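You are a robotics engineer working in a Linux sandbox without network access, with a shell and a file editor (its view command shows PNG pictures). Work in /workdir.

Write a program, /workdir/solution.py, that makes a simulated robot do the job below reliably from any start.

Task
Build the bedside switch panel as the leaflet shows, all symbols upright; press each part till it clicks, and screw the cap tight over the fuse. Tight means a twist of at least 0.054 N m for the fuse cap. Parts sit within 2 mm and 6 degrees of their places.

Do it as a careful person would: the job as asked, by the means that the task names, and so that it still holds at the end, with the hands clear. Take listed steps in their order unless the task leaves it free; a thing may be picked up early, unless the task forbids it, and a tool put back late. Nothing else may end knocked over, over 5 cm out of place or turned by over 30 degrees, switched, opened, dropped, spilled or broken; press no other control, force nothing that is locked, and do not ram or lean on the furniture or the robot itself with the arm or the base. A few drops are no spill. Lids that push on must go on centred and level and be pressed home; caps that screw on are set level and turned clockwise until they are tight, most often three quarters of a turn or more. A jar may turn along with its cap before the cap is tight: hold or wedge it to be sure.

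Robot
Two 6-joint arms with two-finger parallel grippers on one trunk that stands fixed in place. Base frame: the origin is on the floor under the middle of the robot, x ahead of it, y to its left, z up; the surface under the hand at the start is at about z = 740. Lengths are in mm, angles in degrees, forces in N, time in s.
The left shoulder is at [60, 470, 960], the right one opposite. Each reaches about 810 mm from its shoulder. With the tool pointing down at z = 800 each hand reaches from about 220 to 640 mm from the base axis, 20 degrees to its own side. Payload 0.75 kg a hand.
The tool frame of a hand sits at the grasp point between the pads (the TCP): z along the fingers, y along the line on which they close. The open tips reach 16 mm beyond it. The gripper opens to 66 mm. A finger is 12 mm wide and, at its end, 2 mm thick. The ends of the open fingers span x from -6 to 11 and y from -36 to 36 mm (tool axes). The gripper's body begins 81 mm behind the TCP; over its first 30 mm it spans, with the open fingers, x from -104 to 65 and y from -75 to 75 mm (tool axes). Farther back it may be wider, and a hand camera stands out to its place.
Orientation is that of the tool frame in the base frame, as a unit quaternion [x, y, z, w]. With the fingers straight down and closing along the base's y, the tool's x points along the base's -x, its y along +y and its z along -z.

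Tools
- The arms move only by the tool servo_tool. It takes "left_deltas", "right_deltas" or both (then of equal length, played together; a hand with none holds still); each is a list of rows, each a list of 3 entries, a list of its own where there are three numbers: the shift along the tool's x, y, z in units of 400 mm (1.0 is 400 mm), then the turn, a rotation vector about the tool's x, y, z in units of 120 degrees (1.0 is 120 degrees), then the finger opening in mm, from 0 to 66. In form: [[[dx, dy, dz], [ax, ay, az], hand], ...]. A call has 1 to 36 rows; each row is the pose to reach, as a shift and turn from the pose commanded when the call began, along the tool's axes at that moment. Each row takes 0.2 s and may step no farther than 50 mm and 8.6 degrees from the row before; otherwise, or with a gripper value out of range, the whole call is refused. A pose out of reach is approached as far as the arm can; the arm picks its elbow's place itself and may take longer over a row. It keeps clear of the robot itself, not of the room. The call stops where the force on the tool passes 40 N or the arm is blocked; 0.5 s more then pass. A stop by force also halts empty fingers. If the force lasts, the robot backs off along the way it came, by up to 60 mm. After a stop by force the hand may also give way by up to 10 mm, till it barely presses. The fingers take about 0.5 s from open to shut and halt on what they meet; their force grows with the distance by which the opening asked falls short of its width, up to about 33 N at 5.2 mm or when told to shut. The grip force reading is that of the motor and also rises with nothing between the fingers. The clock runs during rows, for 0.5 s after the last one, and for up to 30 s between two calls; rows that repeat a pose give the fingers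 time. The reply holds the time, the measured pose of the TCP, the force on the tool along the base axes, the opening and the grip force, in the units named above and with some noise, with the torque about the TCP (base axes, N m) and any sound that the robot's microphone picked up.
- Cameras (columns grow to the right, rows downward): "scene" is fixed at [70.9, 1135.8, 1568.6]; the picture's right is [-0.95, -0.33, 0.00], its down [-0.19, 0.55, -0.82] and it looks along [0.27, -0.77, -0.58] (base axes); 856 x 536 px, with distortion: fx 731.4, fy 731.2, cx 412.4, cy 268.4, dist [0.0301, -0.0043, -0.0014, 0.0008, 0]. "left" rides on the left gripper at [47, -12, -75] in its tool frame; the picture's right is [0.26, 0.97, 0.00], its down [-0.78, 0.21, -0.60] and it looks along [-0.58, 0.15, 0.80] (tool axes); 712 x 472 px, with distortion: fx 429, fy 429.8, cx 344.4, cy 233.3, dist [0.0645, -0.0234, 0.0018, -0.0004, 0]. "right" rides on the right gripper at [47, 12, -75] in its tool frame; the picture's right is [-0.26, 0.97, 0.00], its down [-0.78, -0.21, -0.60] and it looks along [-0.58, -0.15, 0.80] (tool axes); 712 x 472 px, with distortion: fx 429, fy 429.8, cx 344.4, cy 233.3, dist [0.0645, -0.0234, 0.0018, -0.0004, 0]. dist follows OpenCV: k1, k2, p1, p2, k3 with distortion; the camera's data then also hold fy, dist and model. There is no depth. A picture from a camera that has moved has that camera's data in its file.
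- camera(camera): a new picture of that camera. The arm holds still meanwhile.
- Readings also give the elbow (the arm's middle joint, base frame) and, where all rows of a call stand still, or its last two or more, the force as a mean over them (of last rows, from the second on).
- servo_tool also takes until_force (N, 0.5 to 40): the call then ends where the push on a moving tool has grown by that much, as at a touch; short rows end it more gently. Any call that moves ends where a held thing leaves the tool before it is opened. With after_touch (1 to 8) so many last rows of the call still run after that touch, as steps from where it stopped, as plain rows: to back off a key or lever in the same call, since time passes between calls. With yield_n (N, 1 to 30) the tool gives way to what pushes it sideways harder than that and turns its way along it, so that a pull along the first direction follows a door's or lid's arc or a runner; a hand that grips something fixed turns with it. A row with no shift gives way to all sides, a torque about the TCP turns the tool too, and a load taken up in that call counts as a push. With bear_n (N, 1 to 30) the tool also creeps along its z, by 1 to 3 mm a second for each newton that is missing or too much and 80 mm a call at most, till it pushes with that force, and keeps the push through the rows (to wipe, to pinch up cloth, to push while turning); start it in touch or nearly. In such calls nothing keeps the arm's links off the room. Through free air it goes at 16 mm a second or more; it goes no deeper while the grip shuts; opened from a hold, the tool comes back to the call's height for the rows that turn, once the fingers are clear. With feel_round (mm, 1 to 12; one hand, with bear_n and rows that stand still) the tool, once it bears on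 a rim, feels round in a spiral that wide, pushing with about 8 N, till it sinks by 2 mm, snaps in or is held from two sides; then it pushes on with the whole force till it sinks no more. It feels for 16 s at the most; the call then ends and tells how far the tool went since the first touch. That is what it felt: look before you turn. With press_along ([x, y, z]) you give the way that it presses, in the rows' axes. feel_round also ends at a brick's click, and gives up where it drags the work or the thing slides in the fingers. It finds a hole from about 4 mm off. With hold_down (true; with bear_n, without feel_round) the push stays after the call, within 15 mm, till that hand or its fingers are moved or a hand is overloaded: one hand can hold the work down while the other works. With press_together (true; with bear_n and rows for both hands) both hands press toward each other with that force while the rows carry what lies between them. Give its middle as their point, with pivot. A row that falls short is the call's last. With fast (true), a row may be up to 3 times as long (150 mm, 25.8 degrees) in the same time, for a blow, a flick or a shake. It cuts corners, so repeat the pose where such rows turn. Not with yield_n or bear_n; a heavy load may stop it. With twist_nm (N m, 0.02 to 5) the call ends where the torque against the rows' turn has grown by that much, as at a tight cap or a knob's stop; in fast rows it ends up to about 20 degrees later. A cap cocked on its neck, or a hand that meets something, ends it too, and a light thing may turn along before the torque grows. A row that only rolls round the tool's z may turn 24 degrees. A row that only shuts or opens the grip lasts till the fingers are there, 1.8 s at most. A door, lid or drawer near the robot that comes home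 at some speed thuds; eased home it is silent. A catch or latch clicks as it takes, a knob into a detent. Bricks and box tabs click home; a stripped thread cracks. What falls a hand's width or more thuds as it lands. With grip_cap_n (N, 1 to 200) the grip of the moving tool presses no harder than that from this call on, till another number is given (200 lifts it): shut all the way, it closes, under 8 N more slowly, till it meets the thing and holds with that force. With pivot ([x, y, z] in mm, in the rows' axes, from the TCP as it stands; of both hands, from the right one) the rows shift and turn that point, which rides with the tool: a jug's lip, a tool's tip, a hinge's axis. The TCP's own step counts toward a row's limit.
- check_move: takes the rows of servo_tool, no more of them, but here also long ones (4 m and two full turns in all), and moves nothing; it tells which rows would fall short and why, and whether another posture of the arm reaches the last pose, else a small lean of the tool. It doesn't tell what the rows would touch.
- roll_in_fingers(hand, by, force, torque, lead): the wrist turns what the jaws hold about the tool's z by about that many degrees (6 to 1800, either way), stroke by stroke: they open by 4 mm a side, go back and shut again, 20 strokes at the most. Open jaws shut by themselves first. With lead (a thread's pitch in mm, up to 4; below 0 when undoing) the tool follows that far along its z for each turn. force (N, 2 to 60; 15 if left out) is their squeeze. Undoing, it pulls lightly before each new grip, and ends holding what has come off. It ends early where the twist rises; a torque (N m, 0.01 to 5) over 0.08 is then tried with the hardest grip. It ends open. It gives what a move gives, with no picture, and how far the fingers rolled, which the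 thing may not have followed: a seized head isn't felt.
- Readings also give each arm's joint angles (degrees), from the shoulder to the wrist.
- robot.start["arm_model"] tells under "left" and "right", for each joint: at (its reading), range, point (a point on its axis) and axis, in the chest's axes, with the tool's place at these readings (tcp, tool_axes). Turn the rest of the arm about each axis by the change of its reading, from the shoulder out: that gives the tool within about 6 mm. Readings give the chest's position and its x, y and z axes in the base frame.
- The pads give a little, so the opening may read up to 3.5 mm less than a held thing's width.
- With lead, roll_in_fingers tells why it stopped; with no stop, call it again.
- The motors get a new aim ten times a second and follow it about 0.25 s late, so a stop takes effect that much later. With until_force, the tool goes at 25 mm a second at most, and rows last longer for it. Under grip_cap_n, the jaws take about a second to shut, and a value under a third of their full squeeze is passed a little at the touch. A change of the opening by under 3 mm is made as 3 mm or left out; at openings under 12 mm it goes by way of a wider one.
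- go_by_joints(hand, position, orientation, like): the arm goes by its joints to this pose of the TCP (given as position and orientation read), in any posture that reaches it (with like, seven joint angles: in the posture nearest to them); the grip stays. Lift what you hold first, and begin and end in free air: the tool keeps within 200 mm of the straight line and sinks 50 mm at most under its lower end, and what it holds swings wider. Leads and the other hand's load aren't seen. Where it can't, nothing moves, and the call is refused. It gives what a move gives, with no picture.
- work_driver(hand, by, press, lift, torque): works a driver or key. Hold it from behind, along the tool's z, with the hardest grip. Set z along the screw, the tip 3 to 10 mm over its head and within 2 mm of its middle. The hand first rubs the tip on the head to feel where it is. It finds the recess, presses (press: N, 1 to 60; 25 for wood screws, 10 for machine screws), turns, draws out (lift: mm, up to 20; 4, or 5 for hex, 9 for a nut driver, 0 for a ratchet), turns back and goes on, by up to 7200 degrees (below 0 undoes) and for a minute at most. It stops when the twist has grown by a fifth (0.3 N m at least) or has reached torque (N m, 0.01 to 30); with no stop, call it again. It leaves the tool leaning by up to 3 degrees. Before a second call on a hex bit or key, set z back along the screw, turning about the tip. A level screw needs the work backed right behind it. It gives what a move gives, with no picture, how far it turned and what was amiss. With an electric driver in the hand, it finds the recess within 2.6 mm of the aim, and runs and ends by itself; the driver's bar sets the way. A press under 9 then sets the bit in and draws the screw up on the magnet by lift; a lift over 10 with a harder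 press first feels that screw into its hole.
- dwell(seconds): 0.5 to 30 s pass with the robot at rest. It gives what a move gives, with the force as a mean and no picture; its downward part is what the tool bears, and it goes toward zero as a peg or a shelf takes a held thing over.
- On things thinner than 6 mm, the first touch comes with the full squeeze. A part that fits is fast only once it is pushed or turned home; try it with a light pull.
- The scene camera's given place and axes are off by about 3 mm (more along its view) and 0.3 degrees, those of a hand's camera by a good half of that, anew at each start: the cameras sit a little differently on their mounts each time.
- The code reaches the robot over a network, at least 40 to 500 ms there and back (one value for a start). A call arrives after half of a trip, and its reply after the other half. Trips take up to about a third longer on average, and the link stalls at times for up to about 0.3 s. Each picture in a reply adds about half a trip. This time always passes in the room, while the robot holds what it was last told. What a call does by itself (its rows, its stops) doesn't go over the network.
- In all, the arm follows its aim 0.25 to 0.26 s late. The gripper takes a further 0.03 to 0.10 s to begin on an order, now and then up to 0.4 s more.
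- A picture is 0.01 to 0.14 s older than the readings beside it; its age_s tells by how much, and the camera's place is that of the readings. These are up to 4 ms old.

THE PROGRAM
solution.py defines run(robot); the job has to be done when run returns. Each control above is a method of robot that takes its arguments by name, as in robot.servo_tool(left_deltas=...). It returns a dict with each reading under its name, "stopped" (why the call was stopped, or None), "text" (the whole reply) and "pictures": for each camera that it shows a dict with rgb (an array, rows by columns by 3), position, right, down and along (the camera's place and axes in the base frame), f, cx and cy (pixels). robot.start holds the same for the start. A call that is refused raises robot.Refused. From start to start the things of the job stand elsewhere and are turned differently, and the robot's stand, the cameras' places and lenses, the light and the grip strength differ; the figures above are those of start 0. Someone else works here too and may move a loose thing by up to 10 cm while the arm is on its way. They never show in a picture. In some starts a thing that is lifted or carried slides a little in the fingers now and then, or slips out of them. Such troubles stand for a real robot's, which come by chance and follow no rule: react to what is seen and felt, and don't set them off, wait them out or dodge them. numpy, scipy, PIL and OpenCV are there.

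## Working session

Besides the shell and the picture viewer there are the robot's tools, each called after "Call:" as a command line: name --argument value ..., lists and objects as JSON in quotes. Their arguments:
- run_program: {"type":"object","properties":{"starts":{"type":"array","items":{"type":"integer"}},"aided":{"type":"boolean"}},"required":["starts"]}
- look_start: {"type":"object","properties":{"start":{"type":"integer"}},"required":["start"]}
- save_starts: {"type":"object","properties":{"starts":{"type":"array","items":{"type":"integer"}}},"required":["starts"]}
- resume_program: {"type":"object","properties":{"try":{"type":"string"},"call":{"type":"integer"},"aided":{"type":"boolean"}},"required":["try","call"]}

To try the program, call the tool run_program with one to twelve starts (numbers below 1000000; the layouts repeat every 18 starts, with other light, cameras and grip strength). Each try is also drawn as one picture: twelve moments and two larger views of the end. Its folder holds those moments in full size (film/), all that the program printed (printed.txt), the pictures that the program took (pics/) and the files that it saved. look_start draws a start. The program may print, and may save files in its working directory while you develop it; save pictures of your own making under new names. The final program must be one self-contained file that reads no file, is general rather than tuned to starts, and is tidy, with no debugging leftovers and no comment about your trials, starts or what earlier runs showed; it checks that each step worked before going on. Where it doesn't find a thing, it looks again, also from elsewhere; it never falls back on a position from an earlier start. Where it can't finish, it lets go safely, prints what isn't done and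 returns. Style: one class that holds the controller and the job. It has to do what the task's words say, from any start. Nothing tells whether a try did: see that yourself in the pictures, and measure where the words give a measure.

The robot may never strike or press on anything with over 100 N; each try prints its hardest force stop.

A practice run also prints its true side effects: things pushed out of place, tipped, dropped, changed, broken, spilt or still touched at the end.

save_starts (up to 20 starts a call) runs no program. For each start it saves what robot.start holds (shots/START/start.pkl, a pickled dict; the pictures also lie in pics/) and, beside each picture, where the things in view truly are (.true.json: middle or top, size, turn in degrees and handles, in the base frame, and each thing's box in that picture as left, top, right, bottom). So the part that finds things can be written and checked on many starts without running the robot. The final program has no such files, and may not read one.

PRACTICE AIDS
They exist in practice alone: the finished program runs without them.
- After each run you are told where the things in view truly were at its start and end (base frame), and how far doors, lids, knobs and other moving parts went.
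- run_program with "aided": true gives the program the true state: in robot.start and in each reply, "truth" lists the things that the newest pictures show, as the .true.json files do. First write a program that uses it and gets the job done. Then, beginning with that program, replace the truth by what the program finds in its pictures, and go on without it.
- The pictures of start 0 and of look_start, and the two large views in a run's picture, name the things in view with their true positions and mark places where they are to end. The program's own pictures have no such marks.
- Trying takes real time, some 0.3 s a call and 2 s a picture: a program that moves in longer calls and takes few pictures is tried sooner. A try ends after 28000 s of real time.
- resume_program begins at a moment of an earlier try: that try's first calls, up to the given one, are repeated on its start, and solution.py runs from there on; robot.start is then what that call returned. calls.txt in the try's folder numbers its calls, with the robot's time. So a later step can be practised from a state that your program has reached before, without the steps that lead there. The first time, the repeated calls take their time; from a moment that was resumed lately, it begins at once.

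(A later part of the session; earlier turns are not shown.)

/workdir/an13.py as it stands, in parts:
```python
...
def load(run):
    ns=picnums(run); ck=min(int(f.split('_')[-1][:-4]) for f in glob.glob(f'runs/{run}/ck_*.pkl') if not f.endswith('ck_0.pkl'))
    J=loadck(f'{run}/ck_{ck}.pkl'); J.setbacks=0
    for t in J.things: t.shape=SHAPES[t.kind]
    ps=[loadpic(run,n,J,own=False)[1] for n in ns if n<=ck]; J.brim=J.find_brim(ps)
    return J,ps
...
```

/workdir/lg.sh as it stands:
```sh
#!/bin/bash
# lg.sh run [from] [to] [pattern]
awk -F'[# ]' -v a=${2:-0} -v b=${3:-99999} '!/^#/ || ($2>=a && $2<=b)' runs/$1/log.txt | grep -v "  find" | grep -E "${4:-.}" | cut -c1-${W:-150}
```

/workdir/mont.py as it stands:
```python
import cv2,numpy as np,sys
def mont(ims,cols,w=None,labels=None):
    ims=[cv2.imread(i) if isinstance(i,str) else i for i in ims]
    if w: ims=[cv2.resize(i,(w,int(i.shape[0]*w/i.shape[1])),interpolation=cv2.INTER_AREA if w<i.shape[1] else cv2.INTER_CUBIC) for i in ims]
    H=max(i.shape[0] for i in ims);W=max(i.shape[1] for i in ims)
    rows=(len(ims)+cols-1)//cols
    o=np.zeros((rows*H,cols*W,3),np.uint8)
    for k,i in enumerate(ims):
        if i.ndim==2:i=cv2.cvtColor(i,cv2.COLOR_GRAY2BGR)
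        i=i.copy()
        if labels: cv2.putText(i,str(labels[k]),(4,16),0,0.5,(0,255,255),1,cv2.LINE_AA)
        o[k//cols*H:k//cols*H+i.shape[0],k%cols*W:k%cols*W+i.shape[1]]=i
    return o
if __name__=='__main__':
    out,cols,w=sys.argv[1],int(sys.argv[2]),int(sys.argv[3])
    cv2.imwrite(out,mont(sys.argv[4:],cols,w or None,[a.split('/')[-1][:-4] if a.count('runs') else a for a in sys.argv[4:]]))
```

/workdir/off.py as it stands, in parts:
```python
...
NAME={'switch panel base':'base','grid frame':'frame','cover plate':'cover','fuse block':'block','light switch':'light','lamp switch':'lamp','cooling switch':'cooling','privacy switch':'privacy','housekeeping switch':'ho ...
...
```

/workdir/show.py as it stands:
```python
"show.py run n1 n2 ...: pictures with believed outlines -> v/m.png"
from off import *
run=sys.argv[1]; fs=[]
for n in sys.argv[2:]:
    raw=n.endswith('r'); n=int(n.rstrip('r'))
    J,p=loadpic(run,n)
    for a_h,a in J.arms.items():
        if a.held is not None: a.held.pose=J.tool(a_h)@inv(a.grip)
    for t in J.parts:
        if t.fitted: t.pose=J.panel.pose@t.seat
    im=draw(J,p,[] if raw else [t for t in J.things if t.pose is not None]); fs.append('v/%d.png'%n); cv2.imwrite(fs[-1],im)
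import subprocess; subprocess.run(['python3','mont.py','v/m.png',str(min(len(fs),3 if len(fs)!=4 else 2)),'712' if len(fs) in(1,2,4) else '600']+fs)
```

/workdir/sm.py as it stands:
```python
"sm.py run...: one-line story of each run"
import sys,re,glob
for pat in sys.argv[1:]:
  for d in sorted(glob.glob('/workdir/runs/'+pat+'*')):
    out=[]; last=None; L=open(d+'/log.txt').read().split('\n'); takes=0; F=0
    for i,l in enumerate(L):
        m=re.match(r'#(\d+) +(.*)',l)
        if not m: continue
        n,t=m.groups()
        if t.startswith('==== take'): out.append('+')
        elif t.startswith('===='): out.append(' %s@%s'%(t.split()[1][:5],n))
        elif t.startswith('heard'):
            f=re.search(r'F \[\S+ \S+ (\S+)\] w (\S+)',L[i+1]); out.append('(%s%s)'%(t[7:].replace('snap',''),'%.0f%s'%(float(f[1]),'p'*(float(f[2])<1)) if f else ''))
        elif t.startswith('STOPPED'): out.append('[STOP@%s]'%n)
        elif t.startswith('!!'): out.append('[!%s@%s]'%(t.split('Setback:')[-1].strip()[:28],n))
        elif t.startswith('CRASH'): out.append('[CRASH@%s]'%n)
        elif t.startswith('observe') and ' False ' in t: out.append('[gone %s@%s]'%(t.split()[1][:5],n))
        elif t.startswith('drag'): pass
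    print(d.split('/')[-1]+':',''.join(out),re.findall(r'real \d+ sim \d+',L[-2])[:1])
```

Call:
run_program --starts '[1,9,11,12]' --aided true

```text
start 1: the program ran to its end; ended at 1482 s after 841 calls; force stops 0; side effects: none; picture: runs/055_start1/film.png
truly, at the start (base frame, mm): switch panel base middle [579.0, 184.0, 766.0], turned -92.0 degrees; fuse middle [436.0, -114.0, 756.0], turned -91.0 degrees; grid frame middle [552.0, 446.0, 745.0], turned 72.0 degrees; light switch middle [340.0, 308.0, 751.0], turned -19.0 degrees; light switch middle [341.0, 145.0, 751.0], turned 3.0 degrees; lamp switch middle [365.0, 75.0, 751.0], turned -13.0 degrees; cooling switch middle [420.0, 178.0, 751.0], turned -90.0 degrees; fan regulator middle [414.0, -5.0, 761.0], turned 136.0 degrees; socket module middle [388.0, 539.0, 755.0], turned -173.0 degrees; charger module middle [377.0, -260.0, 751.0], turned -30.0 degrees; privacy switch middle [401.0, 409.0, 751.0], turned 75.0 degrees; housekeeping switch middle [446.0, 112.0, 751.0], turned -65.0 degrees; fuse holder middle [321.0, 400.0, 751.0], turned -36.0 degrees; fuse cap middle [354.0, 238.0, 749.0], turned 88.0 degrees; cover plate middle [559.0, -66.0, 745.0], turned -92.0 degrees; regulator knob middle [307.0, 80.0, 747.0], turned 173.0 degrees
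truly, at the end (base frame, mm): switch panel base middle [375.0, 142.0, 766.0], turned -92.0 degrees; grid frame middle [375.0, 142.0, 793.0], turned -92.0 degrees; light switch middle [411.0, 175.0, 795.0], turned -92.0 degrees; light switch middle [412.0, 197.0, 795.0], turned -92.0 degrees; lamp switch middle [410.0, 152.0, 795.0], turned -92.0 degrees; cooling switch middle [409.0, 130.0, 795.0], turned -92.0 degrees; fan regulator middle [408.0, 96.0, 798.0], turned -92.0 degrees; socket module middle [342.0, 188.0, 793.0], turned -92.0 degrees; charger module middle [340.0, 155.0, 793.0], turned -92.0 degrees; privacy switch middle [339.0, 132.0, 795.0], turned -92.0 degrees; housekeeping switch middle [339.0, 110.0, 795.0], turned -92.0 degrees; fuse holder middle [338.0, 87.0, 795.0], turned -92.0 degrees; fuse cap middle [338.0, 87.0, 818.0], turned -90.0 degrees; cover plate middle [375.0, 142.0, 799.0], turned -92.0 degrees; regulator knob middle [408.0, 96.0, 816.0], turned -128.0 degrees; vane middle [377.0, -382.0, 778.0], turned -90.0 degrees
cover it slipped out of the fingers
The panel is built.

start 9: the program ran to its end; ended at 1653 s after 1054 calls; force stops 0; side effects: none; picture: runs/055_start9/film.png
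truly, at the start (base frame, mm): switch panel base middle [601.0, 118.0, 766.0], turned -84.0 degrees; fuse middle [432.0, -238.0, 756.0], turned -92.0 degrees; grid frame middle [613.0, 367.0, 745.0], turned 84.0 degrees; light switch middle [436.0, 296.0, 751.0], turned 26.0 degrees; light switch middle [347.0, 8.0, 751.0], turned -107.0 degrees; lamp switch middle [474.0, 376.0, 751.0], turned 86.0 degrees; cooling switch middle [464.0, -100.0, 751.0], turned -17.0 degrees; fan regulator middle [445.0, 32.0, 761.0], turned -90.0 degrees; socket module middle [320.0, 404.0, 755.0], turned -20.0 degrees; charger module middle [457.0, 116.0, 751.0], turned -97.0 degrees; privacy switch middle [401.0, 428.0, 751.0], turned 49.0 degrees; housekeeping switch middle [422.0, 210.0, 751.0], turned -96.0 degrees; fuse holder middle [375.0, -77.0, 751.0], turned 171.0 degrees; fuse cap middle [528.0, -35.0, 749.0], turned -179.0 degrees; cover plate middle [609.0, -174.0, 745.0], turned -76.0 degrees; regulator knob middle [370.0, -169.0, 747.0], turned 106.0 degrees
truly, at the end (base frame, mm): switch panel base middle [369.0, 16.0, 766.0], turned -90.0 degrees; grid frame middle [369.0, 16.0, 793.0], turned -90.0 degrees; light switch middle [403.0, 50.0, 795.0], turned -89.0 degrees; light switch middle [403.0, 73.0, 795.0], turned -90.0 degrees; lamp switch middle [404.0, 28.0, 795.0], turned -90.0 degrees; cooling switch middle [404.0, 5.0, 795.0], turned -90.0 degrees; fan regulator middle [404.0, -29.0, 798.0], turned -89.0 degrees; socket module middle [333.0, 61.0, 793.0], turned -90.0 degrees; charger module middle [334.0, 27.0, 793.0], turned -90.0 degrees; privacy switch middle [334.0, 5.0, 795.0], turned -89.0 degrees; housekeeping switch middle [334.0,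 -18.0, 795.0], turned -90.0 degrees; fuse holder middle [334.0, -40.0, 795.0], turned -90.0 degrees; cover plate middle [369.0, 20.0, 805.0], turned -90.0 degrees; vane middle [377.0, -482.0, 778.0], turned -90.0 degrees; vane middle [377.0, -438.0, 778.0], turned -90.0 degrees; pickle pot middle [424.0, 567.0, 759.0], turned -90.0 degrees
truly, parts that move: breakfast box inner wall turns from 90 (shut) to 0 (open) degrees: -0 at the start, -0 to -0 on the way, -0 at the end
base the fingers missed it
cover it does not go down
cover it is nowhere to be seen
cover it is nowhere to be seen
cover it is nowhere to be seen
cover it is nowhere to be seen
cover it is nowhere to be seen
cover it is nowhere to be seen
Not fitted: cover, fuse, cap, knob

start 11: the program ran to its end; ended at 1289 s after 846 calls; force stops 0; side effects: none; picture: runs/055_start11/film.png
truly, at the start (base frame, mm): switch panel base middle [491.0, 46.0, 766.0], turned -179.0 degrees; fuse middle [390.0, -258.0, 756.0], turned -90.0 degrees; grid frame middle [593.0, 298.0, 745.0], turned -88.0 degrees; light switch middle [363.0, 410.0, 751.0], turned -63.0 degrees; light switch middle [292.0, -164.0, 751.0], turned 110.0 degrees; lamp switch middle [349.0, 181.0, 751.0], turned 20.0 degrees; cooling switch middle [351.0, -87.0, 751.0], turned -23.0 degrees; fan regulator middle [401.0, -158.0, 761.0], turned 7.0 degrees; socket module middle [342.0, 341.0, 755.0], turned -6.0 degrees; charger module middle [421.0, 217.0, 751.0], turned 120.0 degrees; privacy switch middle [346.0, 259.0, 751.0], turned -37.0 degrees; housekeeping switch middle [418.0, 304.0, 751.0], turned -148.0 degrees; fuse holder middle [300.0, 75.0, 751.0], turned 119.0 degrees; fuse cap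 middle [340.0, 7.0, 749.0], turned 150.0 degrees; cover plate middle [548.0, -187.0, 745.0], turned 80.0 degrees; regulator knob middle [298.0, -378.0, 747.0], turned 118.0 degrees
truly, at the end (base frame, mm): switch panel base middle [381.0, 33.0, 766.0], turned -180.0 degrees; grid frame middle [381.0, 33.0, 793.0], turned -180.0 degrees; light switch middle [415.0, -2.0, 795.0], turned -179.0 degrees; light switch middle [437.0, -1.0, 795.0], turned -180.0 degrees; lamp switch middle [392.0, -2.0, 795.0], turned -180.0 degrees; cooling switch middle [370.0, -2.0, 795.0], turned -180.0 degrees; fan regulator middle [336.0, -2.0, 798.0], turned -180.0 degrees; socket module middle [426.0, 69.0, 793.0], turned -180.0 degrees; charger module middle [392.0, 68.0, 793.0], turned -180.0 degrees; privacy switch middle [369.0, 68.0, 795.0], turned -180.0 degrees; housekeeping switch middle [347.0, 68.0, 795.0], turned -180.0 degrees; fuse holder middle [324.0, 68.0, 795.0], turned -180.0 degrees; fuse cap middle [324.0, 68.0, 818.0], turned 23.0 degrees; cover plate middle [381.0, 33.0, 799.0], turned 0.0 degrees; regulator knob middle [336.0, -2.0, 816.0], turned 36.0 degrees; vane middle [327.0, -532.0, 778.0], turned -90.0 degrees
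base there is no way to take it
light there is no way to take it
The panel is built.

start 12: the program ran to its end; ended at 1318 s after 627 calls; force stops 9, the hardest at 54 N; side effects: sp light1 is still touched; picture: runs/055_start12/film.png
truly, at the start (base frame, mm): switch panel base middle [572.0, -90.0, 766.0], turned -93.0 degrees; fuse middle [424.0, -394.0, 756.0], turned -97.0 degrees; grid frame middle [564.0, 144.0, 745.0], turned -90.0 degrees; light switch middle [447.0, 264.0, 751.0], turned -68.0 degrees; light switch middle [438.0, -103.0, 751.0], turned -28.0 degrees; lamp switch middle [313.0, -61.0, 751.0], turned 132.0 degrees; cooling switch middle [423.0, -251.0, 751.0], turned -9.0 degrees; fan regulator middle [621.0, -272.0, 761.0], turned 66.0 degrees; socket module middle [428.0, 163.0, 755.0], turned 39.0 degrees; charger module middle [512.0, -279.0, 751.0], turned -52.0 degrees; privacy switch middle [357.0, 252.0, 751.0], turned 141.0 degrees; housekeeping switch middle [377.0, -99.0, 751.0], turned -46.0 degrees; fuse holder middle [370.0, 14.0, 751.0], turned -176.0 degrees; fuse cap middle [361.0, -191.0, 749.0], turned -32.0 degrees; cover plate middle [617.0, -424.0, 745.0], turned 164.0 degrees; regulator knob middle [328.0, -310.0, 747.0], turned -109.0 degrees
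truly, at the end (base frame, mm): switch panel base middle [456.0, 33.0, 766.0], turned -109.0 degrees; fuse middle [424.0, -394.0, 756.0], turned -97.0 degrees; grid frame middle [404.0, 83.0, 799.0], turned -110.0 degrees; light switch middle [456.0, 124.0, 799.0], turned -110.0 degrees; light switch middle [445.0, -45.0, 834.0], turned -102.0 degrees; lamp switch middle [480.0, -356.0, 758.0], turned -100.0 degrees; cooling switch middle [423.0, -251.0, 751.0], turned -9.0 degrees; fan regulator middle [621.0, -272.0, 761.0], turned 66.0 degrees; socket module middle [432.0, 184.0, 756.0], turned 48.0 degrees; charger module middle [512.0, -279.0, 751.0], turned -52.0 degrees; privacy switch middle [357.0, 252.0, 751.0], turned 141.0 degrees; housekeeping switch middle [318.0, -250.0, 758.0], turned 119.0 degrees; fuse holder middle [338.0, 111.0, 751.0], turned 40.0 degrees; fuse cap middle [362.0, -234.0, 749.0], turned -124.0 degrees; cover plate middle [617.0, -424.0, 745.0], turned 164.0 degrees; regulator knob middle [328.0, -310.0, 747.0], turned -109.0 degrees
frame the fingers missed it
frame the fingers missed it
light the panel is not as it was
light the panel is not as it was
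light the panel is not as it was
light the panel is not as it was
light the panel is not as it was
light the panel is not as it was
light the panel is not as it was
light the panel is not as it was
light the panel is not as it was
stopped
```

```bash
cd /workdir; python3 sm.py 055; grep FINAL runs/055*/log.txt; W=160 ./lg.sh 055_start12 150 330 | grep -v "slide push" | head -90
```

```text
055_start1:  surve@0 base@66+++++++ frame@188 inser@194(29) light@208+ inser@230(32p) light@258++ inser@289(26) lamp@305 inser@311(16) cooli@334+ inser@353(37p) regul@383 inser@390(28) socke@409 inser@415(25) charg@430+ inser@449(17) priva@467++ inser@497(23) house@516 inser@522(21) holde@539++ inser@568(18) cover@584 inser@590[STOP@591][!it slipped out of the finger@591]+ inser@609(33p) fuse@631 inser@639 cap@654 inser@661 turn@670 knob@800 inser@807(24p) clear@836 end@841 end@841 ['real 1591 sim 1482']
055_start11:  surve@0 base@68+[!there is no way to take it@81]+++ frame@145 inser@151(31p) light@179[!there is no way to take it@179]++ inser@206(19) light@220++ inser@253(24) lamp@273++ inser@303(23) cooli@321+ inser@343(26) regul@358 inser@363(17) socke@377 inser@385(23) charg@405++ inser@438(28p) priva@471++ inser@502(23p) house@528+ inser@550(23p) holde@580+ inser@598(28) cover@615 inser@624(20p) fuse@645 inser@652 cap@665 inser@674 turn@683 knob@816 inser@823(18) clear@842 end@846 end@846 ['real 1429 sim 1289']
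055_start12:  surve@0 base@67++++++ frame@183[!the fingers missed it@193]+[!the fingers missed it@203]+ inser@213[STOP@232][STOP@241][STOP@249][STOP@258][STOP@266] press@267[STOP@277][STOP@285][STOP@296][STOP@304] light@305++ inser@339[!the panel is not as it was@341]+ inser@365[!the panel is not as it was@367]+ inser@392[!the panel is not as it was@394]+ inser@418[!the panel is not as it was@420]+ inser@444(34p) light@472 inser@479[!the panel is not as it was@481]+ inser@506[!the panel is not as it was@508][gone base@519]+ inser@573[!the panel is not as it was@575]+ inser@599[!the panel is not as it was@601]+ inser@625[!the panel is not as it was@627] end@627 end@627 ['real 1815 sim 1318']
055_start9:  surve@0 base@67+++++[!the fingers missed it@141]+[gone cap@143]++ frame@218 inser@224(23) light@236 inser@243(26p) light@269++ inser@298(20) lamp@315+ inser@331(18) cooli@347 inser@354(23p) regul@379 inser@385() socke@401 inser@407(20) charg@423++ inser@454(18) priva@472+ inser@489(28) house@507 inser@513(24) holde@529+ inser@549(20) cover@565 inser@571[!it does not go down@590][!it is nowhere to be seen@672][!it is nowhere to be seen@748][!it is nowhere to be seen@824][!it is nowhere to be seen@900][!it is nowhere to be seen@976][!it is nowhere to be seen@1052] clear@1052 end@1054 end@1054 ['real 1703 sim 1653']
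runs/055_start1/log.txt:#839 FINAL ['fuse unseen']
runs/055_start11/log.txt:#844 FINAL []
#151   observe base True 0.89/479 [392.1 -78.0 0.0] y-107.2 t0.0  moved 6.2 2.0 | true base d=[4.7 3.1 0.0] y-108 t0 z740.0
#151   drag right [97.0 52.0 54.0] -> [406.0 -55.4 0.0] y-98.9 t0.0
#151 ==== take base real 493 sim 292
#151   drag right [97.0 52.0 54.0] -> [406.0 -55.4 0.0] y-98.9 t0.0
#153   observe base True 0.88/293 [392.1 -77.1 0.0] y-107.1 t0.0  moved 1.0 0.1 | true base d=[4.6 4.1 0.0] y-108 t0 z740.0
#166   observe base True 0.90/478 [407.6 -58.8 0.0] y-98.9 t0.0  moved 3.7 0.0 | true base d=[4.1 3.3 0.0] y-99 t0 z740.0
#183 calibrate 6 share 1.00 ['[407.5 -58.4 0.0] y-98.9 t0.0']
#183 ==== frame real 542 sim 343
#183   plan frame left lean 24 q [23.0 57.0 59.0 29.0 57.0 -80.0] -> None 0.0s
#185   observe frame True 0.88/390 [567.0 148.8 0.0] y-89.7 t0.0  moved 0.1 0.1 | true frame d=[3.0 4.8 0.5] y-90 t0 z740.0
#193 !! SETBACK <run_path>.Setback: the fingers missed it
#193 ==== take frame real 556 sim 361
#193   plan frame left lean 24 q [23.0 57.0 59.0 29.0 57.0 -80.0] -> None 0.0s
#195   observe frame True 0.87/423 [580.5 139.0 0.0] y-89.5 t0.0  moved 16.7 0.2 | true frame d=[3.5 4.0 0.5] y-90 t0 z740.0
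#195   plan frame left lean 24 q [24.0 61.0 51.0 28.0 61.0 -77.0] -> None 0.0s
#203 !! SETBACK <run_path>.Setback: the fingers missed it
#203 ==== take frame real 568 sim 374
#203   plan frame left lean 24 q [24.0 61.0 51.0 28.0 61.0 -77.0] -> None 0.3s
#205   observe frame True 0.89/410 [591.7 131.0 0.0] y-88.7 t0.0  moved 13.8 0.8 | true frame d=[2.7 5.0 0.5] y-89 t0 z740.0
#205   plan frame left lean 12 q [29.0 51.0 68.0 15.0 56.0 -67.0] -> None 0.4s
#207   observe frame True 0.85/377 [592.0 131.7 0.0] y-88.7 t0.0  moved 0.8 0.0 | true frame d=[3.0 5.7 0.5] y-89 t0 z740.0
#213 ==== insert frame real 578 sim 384
#215   hold frame w 17.8 0.74/161 [0.5 0.0 0.5 0.1 0.1 0.3] | true frame d=[4.0 3.2 0.5] y-100 t0 z805.0
#215   aim 0.30/21 panel moved [0.0 1.7 -0.7 0.0 0.0 -0.2]
#220     wiggle 4 miss [-0.2 1.7 -3.9] F [-1.9 3.3 8.3]
#232    STOPPED stopped in row 1 (left hand): the force on the tool passed its limit at 42 N (the readings are from after the stop); the commanded pose is now t
#233    press_on [0.0 0.0 57.9] gap 4.4 0 0
#241    STOPPED stopped in row 1 (left hand): the force on the tool passed its limit at 54 N (the readings are from after the stop); the commanded pose is now t
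#242    press_on [0.0 0.0 57.9] gap 4.3 0 0
#249    STOPPED stopped in row 2 (left hand): the force on the tool passed its limit at 41 N (the readings are from after the stop); the commanded pose is now t
#250    press_on [45.0 0.0 57.9] gap 5.4 0 0
#258    STOPPED stopped in row 1 (left hand): the force on the tool passed its limit at 47 N (the readings are from after the stop); the commanded pose is now t
#259    press_on [-45.0 0.0 57.9] gap 1.4 0 0
#266    STOPPED stopped in row 1 (left hand): the force on the tool passed its limit at 52 N (the readings are from after the stop); the commanded pose is now t
#267    press_on [0.0 0.0 57.9] gap 2.8 0 0
#267 ==== pressing what is loose real 635 sim 444
#277    STOPPED stopped in row 1 (right hand): the force on the tool passed its limit at 40 N (the readings are from after the stop); the commanded pose is now 
#278    press_on [0.0 0.0 57.9] gap 4.0 0 0
#285    STOPPED stopped in row 2 (right hand): the force on the tool passed its limit at 44 N (the readings are from after the stop); the commanded pose is now 
#286    press_on [0.0 0.0 57.9] gap 4.1 0 0
#296    STOPPED stopped in row 2 (right hand): the force on the tool passed its limit at 40 N (the readings are from after the stop); the commanded pose is now 
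#297    press_on [0.0 0.0 57.9] gap 4.1 0 0
#304    STOPPED stopped in row 2 (right hand): the force on the tool passed its limit at 45 N (the readings are from after the stop); the commanded pose is now 
#305    press_on [0.0 0.0 57.9] gap 4.2 0 0
#305 ==== light real 671 sim 489
#305   plan light left lean 0 q [26.0 34.0 101.0 3.0 46.0 -42.0] -> [502.0 188.0 9.5] y-100.0 t86.0 2.6s
#308   observe light True 0.73/156 [456.3 252.2 9.5] y-67.6 t86.0 known moved 0.9 0.0 | true light d=[2.7 4.2 -0.3] y-68 t86 z739.0
#314   hold light w 43.7 0.83/120 [0.2 0.3 0.5 -0.5 0.8 -0.0] | true light d=[2.7 4.4 -0.1] y-98 t86 z761.0
#319 ==== take light real 692 sim 510
#319   plan light left lean 45 q [13.0 50.0 84.0 58.0 60.0 -123.0] -> [475.0 250.0 0.0] y-140.0 t0.0 1.6s
#321   observe light True 0.78/167 [502.2 185.4 9.5] y-99.6 t86.0 known moved 1.4 0.4 | true light d=[3.1 3.5 -0.3] y-100 t86 z739.0
#329   hold light w 43.7 0.82/131 [-0.1 0.2 1.4 0.6 -1.0 0.4] | true light d=[2.7 3.5 0.5] y-140 t1 z763.0
```

View /workdir/runs/055_start12/film.png

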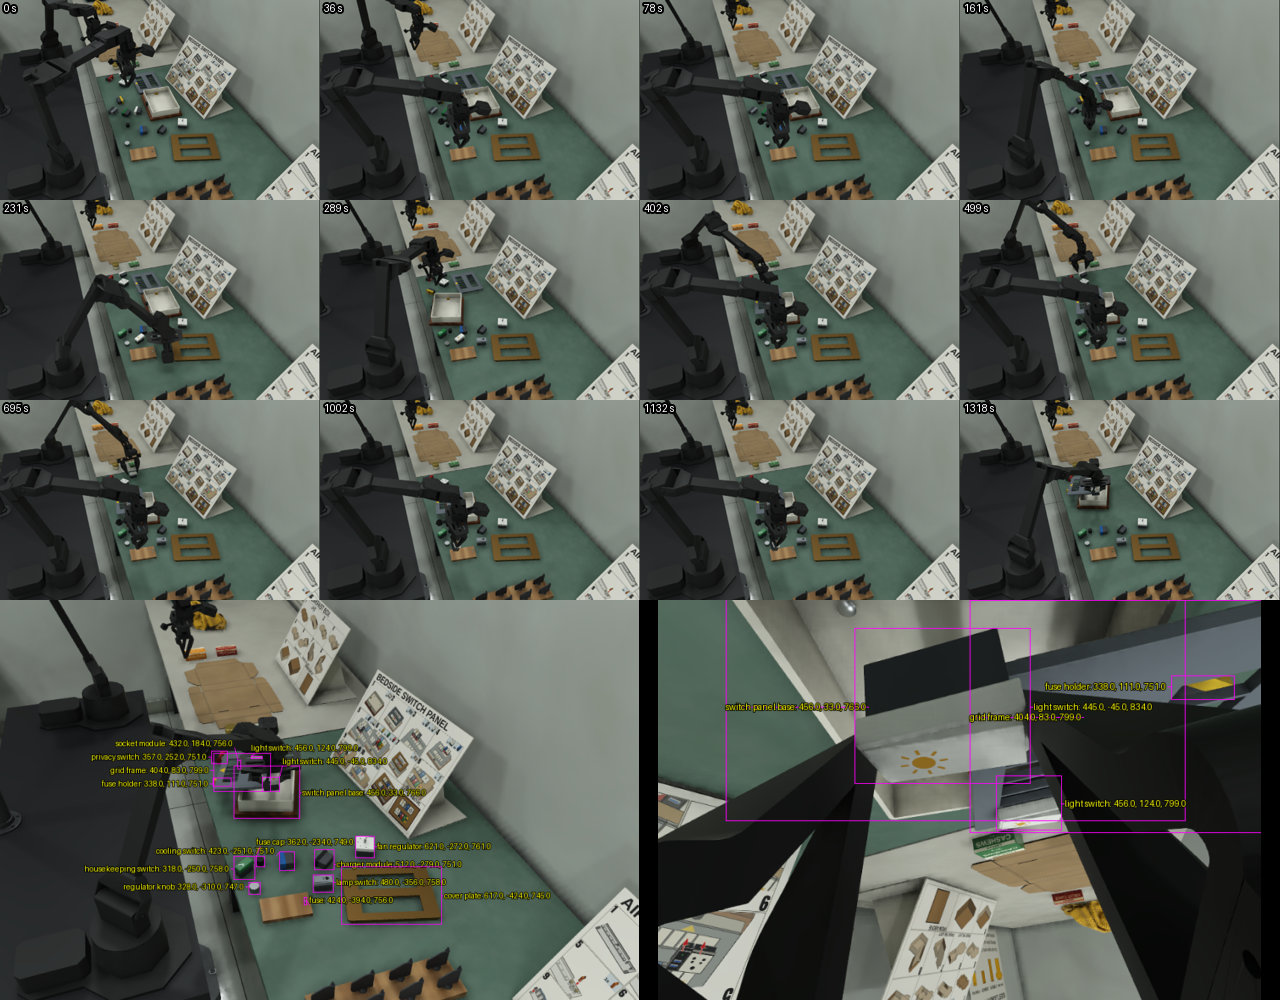

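```bash
cd /workdir && cat > tr.py <<'EOF'
"tr.py run kinds from to: truth of things per picture"
import sys,pickle,glob
from off import NAME
run=sys.argv[1]; ks=sys.argv[2].split(','); last={}
for f in sorted(glob.glob(f'runs/{run}/d/*.pkl')):
    n=int(f[-8:-4])
    if int(sys.argv[3])<=n<=int(sys.argv[4]):
        o=[]
        for t in pickle.load(open(f,'rb'))['truth'] or []:
            k=NAME.get(t['name']); v='%s %s y%d t%d'%(k,[int(x) for x in t['centre']],t['yaw'],t['tilt'])
            if k in ks and last.get(k)!=v: o.append(v); last[k]=v
        if o: print(n,*o)
EOF
python3 tr.py 055_start12 base,frame 166 345; W=160 ./lg.sh 055_start12 183 226; python3 show.py 055_start12 185 215 341
```

```text
166 base [403, -62, 766] y-99 t0 frame [564, 144, 745] y-90 t0
185 base [457, -103, 766] y-101 t0
195 frame [577, 135, 745] y-90 t0
205 frame [589, 126, 745] y-89 t0
215 frame [399, -62, 811] y-100 t0
308 base [458, -103, 766] y-101 t0 frame [407, -64, 796] y-99 t4
#183 calibrate 6 share 1.00 ['[407.5 -58.4 0.0] y-98.9 t0.0']
#183 ==== frame real 542 sim 343
#183   plan frame left lean 24 q [23.0 57.0 59.0 29.0 57.0 -80.0] -> None 0.0s
#185   observe frame True 0.88/390 [567.0 148.8 0.0] y-89.7 t0.0  moved 0.1 0.1 | true frame d=[3.0 4.8 0.5] y-90 t0 z740.0
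#193 !! SETBACK <run_path>.Setback: the fingers missed it
#193 ==== take frame real 556 sim 361
#193   plan frame left lean 24 q [23.0 57.0 59.0 29.0 57.0 -80.0] -> None 0.0s
#195   observe frame True 0.87/423 [580.5 139.0 0.0] y-89.5 t0.0  moved 16.7 0.2 | true frame d=[3.5 4.0 0.5] y-90 t0 z740.0
#195   plan frame left lean 24 q [24.0 61.0 51.0 28.0 61.0 -77.0] -> None 0.0s
#203 !! SETBACK <run_path>.Setback: the fingers missed it
#203 ==== take frame real 568 sim 374
#203   plan frame left lean 24 q [24.0 61.0 51.0 28.0 61.0 -77.0] -> None 0.3s
#205   observe frame True 0.89/410 [591.7 131.0 0.0] y-88.7 t0.0  moved 13.8 0.8 | true frame d=[2.7 5.0 0.5] y-89 t0 z740.0
#205   plan frame left lean 12 q [29.0 51.0 68.0 15.0 56.0 -67.0] -> None 0.4s
#207   observe frame True 0.85/377 [592.0 131.7 0.0] y-88.7 t0.0  moved 0.8 0.0 | true frame d=[3.0 5.7 0.5] y-89 t0 z740.0
#213 ==== insert frame real 578 sim 384
#215   hold frame w 17.8 0.74/161 [0.5 0.0 0.5 0.1 0.1 0.3] | true frame d=[4.0 3.2 0.5] y-100 t0 z805.0
#215   aim 0.30/21 panel moved [0.0 1.7 -0.7 0.0 0.0 -0.2]
#216     slide push 0.0 miss [0.4 2.2 -1.6] F [-1.1 2.4 1.6] w 17.8
#217     slide push 0.0 miss [0.0 0.9 -1.5] F [5.9 -8.5 -3.3] w 17.8
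#218     slide push 0.0 miss [1.3 -0.8 -0.3] F [7.7 -11.2 -4.2] w 17.8
#219     slide push 0.0 miss [1.3 -1.6 3.4] F [0.1 0.5 5.1] w 17.8
#220     wiggle 4 miss [-0.2 1.7 -3.9] F [-1.9 3.3 8.3]
#225     slide push 2.0 miss [0.7 -0.8 3.9] F [1.5 0.3 9.9] w 0.0
#226     slide push 2.0 miss [0.7 -0.8 3.9] F [-0.1 0.9 10.4] w 0.0
```

View /workdir/v/m.png

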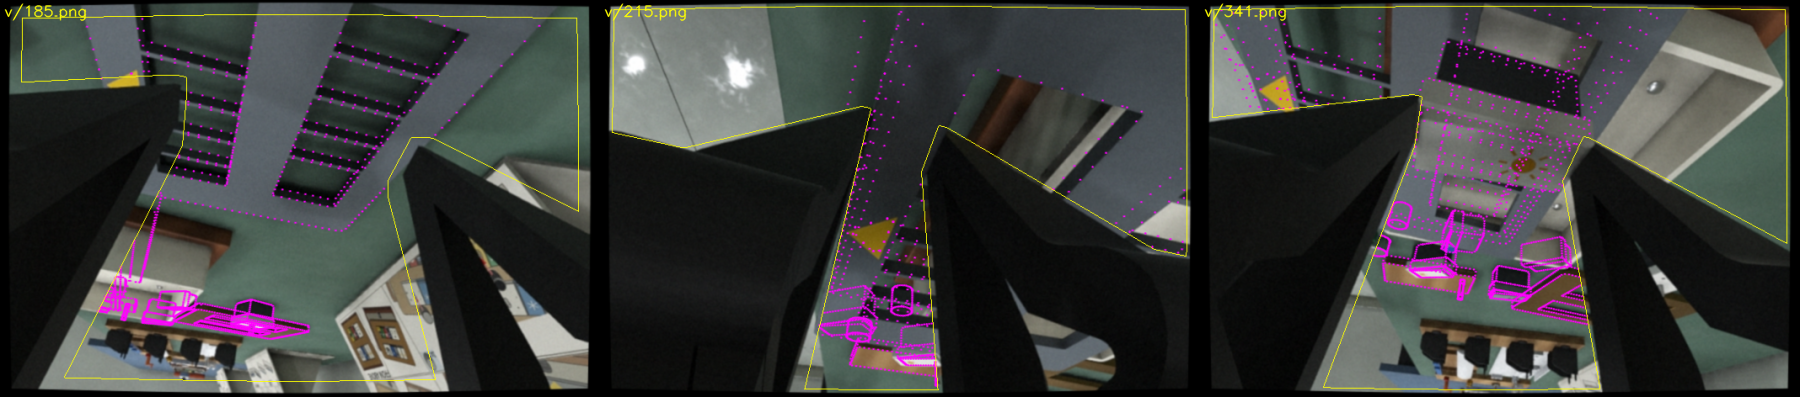

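```bash
cd /workdir && wc -l src/*.py && cat src/l_job.py
```

```text
  190 src/a_geometry.py
  250 src/b_shapes.py
  120 src/c_optics.py
   30 src/d_0init.py
  144 src/d_motion.py
   62 src/e_look.py
   62 src/f_fit.py
   59 src/g_calibrate.py
  192 src/h_search.py
   52 src/i_map.py
  106 src/j_plan.py
  248 src/k_handle.py
  313 src/l_job.py
 1828 total
    # ------------------------------------------------------------ fitting the parts

    def see_panel(self, picture, part):
        """The panel's pose as a picture from near by has it, in which a part hides some of it."""
        fit = self.fit(self.panel, [picture], NEAR, others=[part], reach=7)
        if fit.count >= 60 and fit.share < 0.5:
            self.panel.checked = False
            raise Setback('the panel is not as it was')
        self.seen = fit.pose if fit.count >= 60 else self.panel.pose
        self.panel.pose = shift(*self.seen[:2, 3], TABLE) @ turn('z', heading(self.seen))
        return self.seen

    def miss(self, hand, tool):
        """How far the fingertips are from where they would be with the tool at this pose."""
        return ((self.tool(hand) - tool) @ [0, 0, TIP, 1])[:3]

    def choose_seat(self, hand):
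        """The pose on the panel that suits the arm best for the held part; for the cap, one that leaves it a turn."""
        arm = self.arms[hand]
        seats = self.seats(arm.held, np.eye(4))
        poses = self.panel.pose @ seats @ arm.grip
        q = self.angles(hand, poses)
        way = abs(q[:, 5] - 120 * SIDE[hand]) / 50 if arm.held.kind == 'cap' else abs(q - arm.q).sum(-1) / 1000
        cost = np.nan_to_num(self.effort(hand, poses) + way, nan=np.inf, posinf=np.inf)
        if not np.isfinite(cost.min()):
            raise Setback('its seat is out of reach')
        return seats[cost.argmin()]

    def sink(self, hand, tool):
        """Lowers the held part gently to a pose, wiggling it if it catches. False if it stays above."""
        self.slide(hand, tool, step=1.5, push=0)
        for down, across in WIGGLES.get(self.arms[hand].held.kind, WIGGLES['module']):
            above = self.miss(hand, tool)[2]
            if above > 2.7 and down > 3:
                self.wiggle(hand, tool, down, across)
            elif above > 2.7:
                self.wiggle(hand, shift(z=above - 0.5) @ tool, down, across)
                self.slide(hand, tool, step=1.5, push=0)
        return self.miss(hand, tool)[2] <= 2.7

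    def enter(self, hand, seat):
        """Lowers the held part into its seat, anew if it catches. Gives the tool's pose for the seat."""
        arm = self.arms[hand]
        hover, stages, depths = STAGES.get(arm.held.kind, STAGES['module'])
        self.travel(hand, shift(z=hover) @ self.panel.pose @ seat @ arm.grip)
        inward = unit((shoulder(hand) - centre(arm.held)) * [1, 1, 0])
        for near, aside in AIMS[:None if arm.held.kind in ROUND else 8]:
            picture = self.check_hold(hand)
            tool = self.see_panel(picture, arm.held) @ seat @ arm.grip
            aim = shift(*(near * inward + aside * np.cross(Z, inward))) @ tool
            if all(self.settle(hand, shift(z=height) @ aim, 0.6, 3, step=4) and self.miss(hand, aim)[2] < height + 3
                   for height in stages) and all(self.sink(hand, shift(z=height) @ aim) for height in depths):
                return shift(*self.miss(hand, tool)[:2] / 2) @ tool
            self.slide(hand, shift(z=hover - self.miss(hand, aim)[2]) @ self.tool(hand), step=10)
        raise Setback('it does not go in')

    def press(self, hand, tool, limit, rise=5):
        """Presses down toward a pose, harder and harder up to a force, till something clicks. Gives the gap left."""
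        arm, snaps = self.arms[hand], self.snaps
        for push in range(2, 60, rise):
            if not self.slide(hand, tool, push=-push * Z, step=4):
                return self.miss(hand, tool)[2]
            if self.snaps > snaps or not 0.4 * push - 4 < arm.force[2] < limit:
                break
        gap = self.miss(hand, tool)[2]
        self.follow(hand, [arm.q] * 4, push=-np.linspace(0.7 * push, 1, 4)[:, None] * Z)
        return gap

    def press_on(self, hand, point, limit=40, rise=5):
        """Presses on a point of the panel with shut fingers, if need be the other hand's. Gives the gap left."""
        bearings, leans = (grid.ravel() for grid in np.meshgrid(np.arange(0, 360, 15), (0, -12, 12, 25)))
        for hand, panel in ((hand, self.seen), (self.other(hand), self.panel.pose)):
            poses = shift(z=7 * np.sin(np.radians(abs(leans)))) @ tool_at(apply(panel, point)[0], bearings, leans)
            cost = self.effort(hand, poses) + abs(self.angles(hand, poses) - self.arms[hand].q).sum(-1) / 300
            if np.isfinite(cost).any():
                break
        else:
            raise Setback('that is out of reach')
        tool, snaps = poses[np.nanargmin(cost + abs(leans) / 20)], self.snaps
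        self.travel(hand, shift(z=26) @ tool, 0)
        self.settle(hand, shift(z=14) @ tool, 1.2, 2, step=7)
        self.slide(hand, tool, step=3, push=-2 * Z)
        for across in (4, 6, 8):
            if self.miss(hand, tool)[2] > 6:
                self.wiggle(hand, shift(z=5) @ tool, 5, across)
        gap = self.miss(hand, tool)[2]
        if gap <= 6 and self.snaps == snaps:
            gap = self.press(hand, tool, limit, rise)
        self.slide(hand, shift(z=35) @ tool, step=15)
        return gap

    def press_home(self, hand, thing, tries):
        """Presses on a part that stands in its seat till something clicks. False if it stands too high for that."""
        snaps, top = self.snaps, thing.shape.corners[:, 2].max() - 1.6 * (thing.kind in ROCKERS)
        for x, rise in ((0, 5), (0, 13), (45, 13), (-45, 13), (0, 22))[:tries]:
            point = apply(thing.seat, np.array([x * (thing.kind in PLATES), 0, top]))[0]
            if self.snaps == snaps and self.press_on(hand, point, 40, rise) > 6:
                return False
        return True

    def loose(self):
        """How many of the fitted parts have not clicked, or have sprung loose again."""
        return sum(part.fitted and part.kind not in ('fuse', 'cap') for part in self.parts) + self.pops - self.snaps

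    def secure(self):
        """Presses on the fitted parts in turn, the likeliest first, till none is loose."""
        fitted = [part for part in self.parts if part.fitted]
        for thing in fitted[-1:] + fitted[:1] + fitted[-2:0:-1]:
            above = [part for part in fitted if norm(part.seat[:2, 3] - thing.seat[:2, 3]) < 1][-1]
            if self.loose() > 0 and above.kind != 'fuse':
                self.press_home(self.nearer_hand((self.panel.pose @ thing.seat)[:3, 3]), above, 2)

    def rolls(self, hand, tool, way):
        """Poses in which the tool goes round the cap's neck as far as the wrist can; way 1 is clockwise."""
        neck = (self.panel.pose @ self.part('cap').seat)[:3, 3]
        poses = shift(*neck) @ turn('z', -way * np.arange(6, 300, 6)) @ shift(*-neck) @ tool
        return poses[np.minimum.accumulate(np.minimum(self.room(hand, poses) + 4,
                                                      150 - abs(self.angles(hand, poses)[:, 5]))
                                           + 20 * (np.arange(len(poses)) < 3)) > 0]

    def take_cap_anew(self, hand, way):
        """Lets go of the cap on its neck, turns the wrist against the way and takes the cap again."""
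        cap = self.part('cap')
        self.fingers(hand, 34)
        for stage in ('turn', 'centre'):
            panel = self.see_panel(self.snap(hand), cap)
            tool = tool_at((panel @ cap.seat)[:3, 3] + 8 * Z, heading(self.tool(hand)))
            cap.pose = self.panel.pose @ cap.seat
            self.settle(hand, tool, 0.6, 3, step=5)
            if stage == 'turn':
                self.follow(hand, self.angles(hand, np.vstack([tool[None], self.rolls(hand, tool, -way)])))
        if self.fingers(hand, 0) < 10:
            cap.fallen, cap.checked = True, False
            self.release(hand, 66)
            raise Setback('it is not on its neck')
        return tool

    def turn_cap(self, hand, tool, way, most):
        """Turns the cap on its neck by so many degrees, or till it stands firm against two grips running.
        Gives the angle."""
        arm, twists, firm = self.arms[hand], [], 0
        for _ in range(12):
            poses, width, begun = self.rolls(hand, tool, way), arm.width, len(twists)
            for k in range(0, len(poses) - 1, 2):
                pair = shift(z=-way * k / 40) @ poses[k:k + 2]
                free = self.follow(hand, self.angles(hand, pair), push=-3 * Z) and arm.width > width - 1.5
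                twists.append(way * arm.twist)
                if not free or len(twists) > max(8, begun + 2) and np.mean(twists[-3:]) > np.median(twists) + 0.06:
                    firm += 1
                    break
                if 12 * len(twists) > most:
                    return most
            else:
                firm = 0
            if firm == 2:
                break
            tool = self.take_cap_anew(hand, way)
        return 12 * len(twists)

    def screw(self, hand, tool):
        """Screws the cap, which stands on its neck, tight, and feels whether it has come down."""
        arm = self.arms[hand]
        cap, arm.held = arm.held, None
        angle = self.turn_cap(hand, shift(z=3.8) @ tool, 1, 1500)
        self.release(hand, 30)
        cap.pose = self.panel.pose @ cap.seat
        if abs(self.press_on(hand, apply(cap.seat, 19 * Z)[0], 5)) > 2.2:
            self.slide(hand, shift(z=-45) @ self.tool(hand), 34, step=6)
            self.turn_cap(hand, self.take_cap_anew(hand, -1), -1, angle % 1500 + 30)
            arm.held, arm.hold, arm.grip = cap, arm.width, inv(shift(z=4) @ cap.pose) @ self.tool(hand)
            raise Setback('it does not take the thread')

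    def check_fuse(self, hand):
        """Looks whether the fuse stands in its holder: it is light and grey, its holder yellow and the hole dark."""
        fuse = self.part('fuse')
        fuse.pose = self.panel.pose @ fuse.seat
        for view in ((0, -15), (-30, 10), (30, 20)):
            for picture in self.views(hand, centre(fuse), 150, [view]):
                seated = self.see_panel(picture, fuse) @ fuse.seat
                pixels = project(picture, self.camera(picture), apply(seated, prism(circle(1), 20, 25)))
                tone = sample(np.float32(picture.tone), pixels[None])[0]
                if ((tone[:, 1] > -0.25) & (tone[:, 2] > -0.6)).mean() > 0.25:
                    return
        fuse.fallen, fuse.checked = True, False
        raise Setback('it is not in its holder')

    def insert(self, thing, hand):
        """Fits the held part."""
        arm, snaps = self.arms[hand], self.snaps
        tool = self.enter(hand, self.choose_seat(hand))
        if thing.kind == 'cap':
            self.screw(hand, tool)
        else:
            if self.snaps == snaps and thing.kind not in ('cover', 'fuse') and norm(arm.grip[:2, 3]) < 50:
                self.press(hand, tool, 22)
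            self.release(hand, arm.width + 9)
        if thing.kind == 'fuse':
            self.check_fuse(hand)
        self.count_in(thing, True)
        if self.snaps == snaps and thing.kind not in ('fuse', 'cap') and not self.press_home(hand, thing, 5):
            self.count_in(thing, False)
            raise Setback('it does not go down')

    def count_in(self, thing, fitted):
        """Counts a part that is at its seat as one with the panel, or as loose."""
        thing.pose, thing.fitted, thing.fallen, thing.checked = self.panel.pose @ thing.seat, fitted, not fitted, False
        added = [(colour, apply(part.seat, solid))
                 for part in self.parts if part.fitted for colour, solid in part.shape.solids]
        self.panel.shape = make_shape(*SHAPES['base'].solids, *added, step=4)

    def install(self, thing):
        """Takes a part from where it lies to its seat, changing the grip on the table as often as need be."""
        if thing.fitted:
            return
        for other in self.parts:
            lost = other.pose is None or other.fallen and not other.checked
            if lost and (other is thing or thing.kind in PLATES and not other.fitted):
                self.relocate(other)
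        for other in self.others(thing) if thing.kind in PLATES else []:
            if other.shape.radius < 50 and inside(centre(other), thing, 5):
                self.set_aside(other)
        for _ in range(5):
            plan = self.take(thing, lambda: self.plan(thing))
            if plan.spot is None:
                return self.insert(thing, plan.hand)
            self.put(plan.hand, plan.spot)
        raise Setback('no grip leads to its seat')

    # ------------------------------------------------------------ the job

    def prepare(self):
        """Surveys the table, calibrates both arms on the big parts and finds the small ones."""
        big = [self.panel, self.part('frame'), self.part('cover')]
        pictures = self.survey('right') + self.survey('left')
        for thing in big:
            found = self.search(thing, pictures, (380, 700, -560, 560))
            if not found:
                raise Setback(f'the {thing.kind} is not to be seen')
            thing.pose = found[0][1]
        self.calibrate_by(pictures, big, rough=True)
        for hand, plate in (('left', big[1]), ('right', big[2])):
            pictures += self.views(hand, centre(plate), 235, ((-75, -10), (-25, 15), (25, -30), (75, -10)))
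            pictures += self.views(hand, centre(self.panel), 270, ((0, -10),))
        for _ in range(2):
            good, share = self.calibrate_by(pictures, big)
        if share < 0.75 or min(sum(sighting.hand == hand for sighting in good) for hand in SIDE) < 6:
            raise Setback('the pictures do not agree')
        self.brim = self.find_brim(pictures)
        self.find(self.part('fuse'), pictures, AREA)
        self.share_out(pictures)
        for thing, picture in product(self.parts, pictures):
            if thing.kind in WIDE and thing.pose is not None and not thing.known:
                self.read_face(thing, picture)
        for thing in self.parts:
            thing.known = thing.checked = False
        for thing in big:
            thing.checked = True
        self.carve(pictures)
        for kind in ('knob', 'cap'):
            self.track_down(self.part(kind), pictures, AREA)
        self.carve(pictures)
        self.keep(good)

    def attempt(self, what, step, *arguments, tries=7):
        """Does a step, starting it again after a setback. False if it never worked."""
        for self.setbacks in range(tries):
            try:
                self.recover()
                step(*arguments)
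                return True
            except Exception as setback:
                self.report(what, setback)
        return False

    @staticmethod
    def report(what, setback):
        print(f'{what}: {setback}')

    def recover(self):
        """Makes sure of the panel's place and empties the hands."""
        if self.moored and not self.panel.checked:
            self.relocate(self.panel)
        for hand, arm in self.arms.items():
            if arm.held:
                self.put_away(hand)
        thing, self.blocked = self.blocked, None
        if thing and thing.pose is not None:
            self.make_room(thing)

    def retire(self):
        for hand in SIDE:
            self.park(hand)

    def run(self):
        ready = bool(self.sightings) or self.attempt('survey', self.prepare, tries=3)
        ready = ready and (self.moored or self.attempt('base', self.bring_base))
        for thing in self.parts:
            loose = self.loose()
            ready = ready and (thing.fitted or self.attempt(thing.kind, self.install, thing))
            if self.loose() > max(loose, 0):
                self.attempt('pressing what is loose', self.secure, tries=2)
        self.attempt('clearing the hands', self.retire, tries=3)
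        left = [thing.kind for thing in self.parts if not thing.fitted]
        if left:
            print('Not fitted: ' + ', '.join(left))
        if self.loose() > 0:
            print('A part has not clicked home.')
        elif not left:
            print('The panel is built.')


def run(robot):
    PanelBuilder(robot).run()
```

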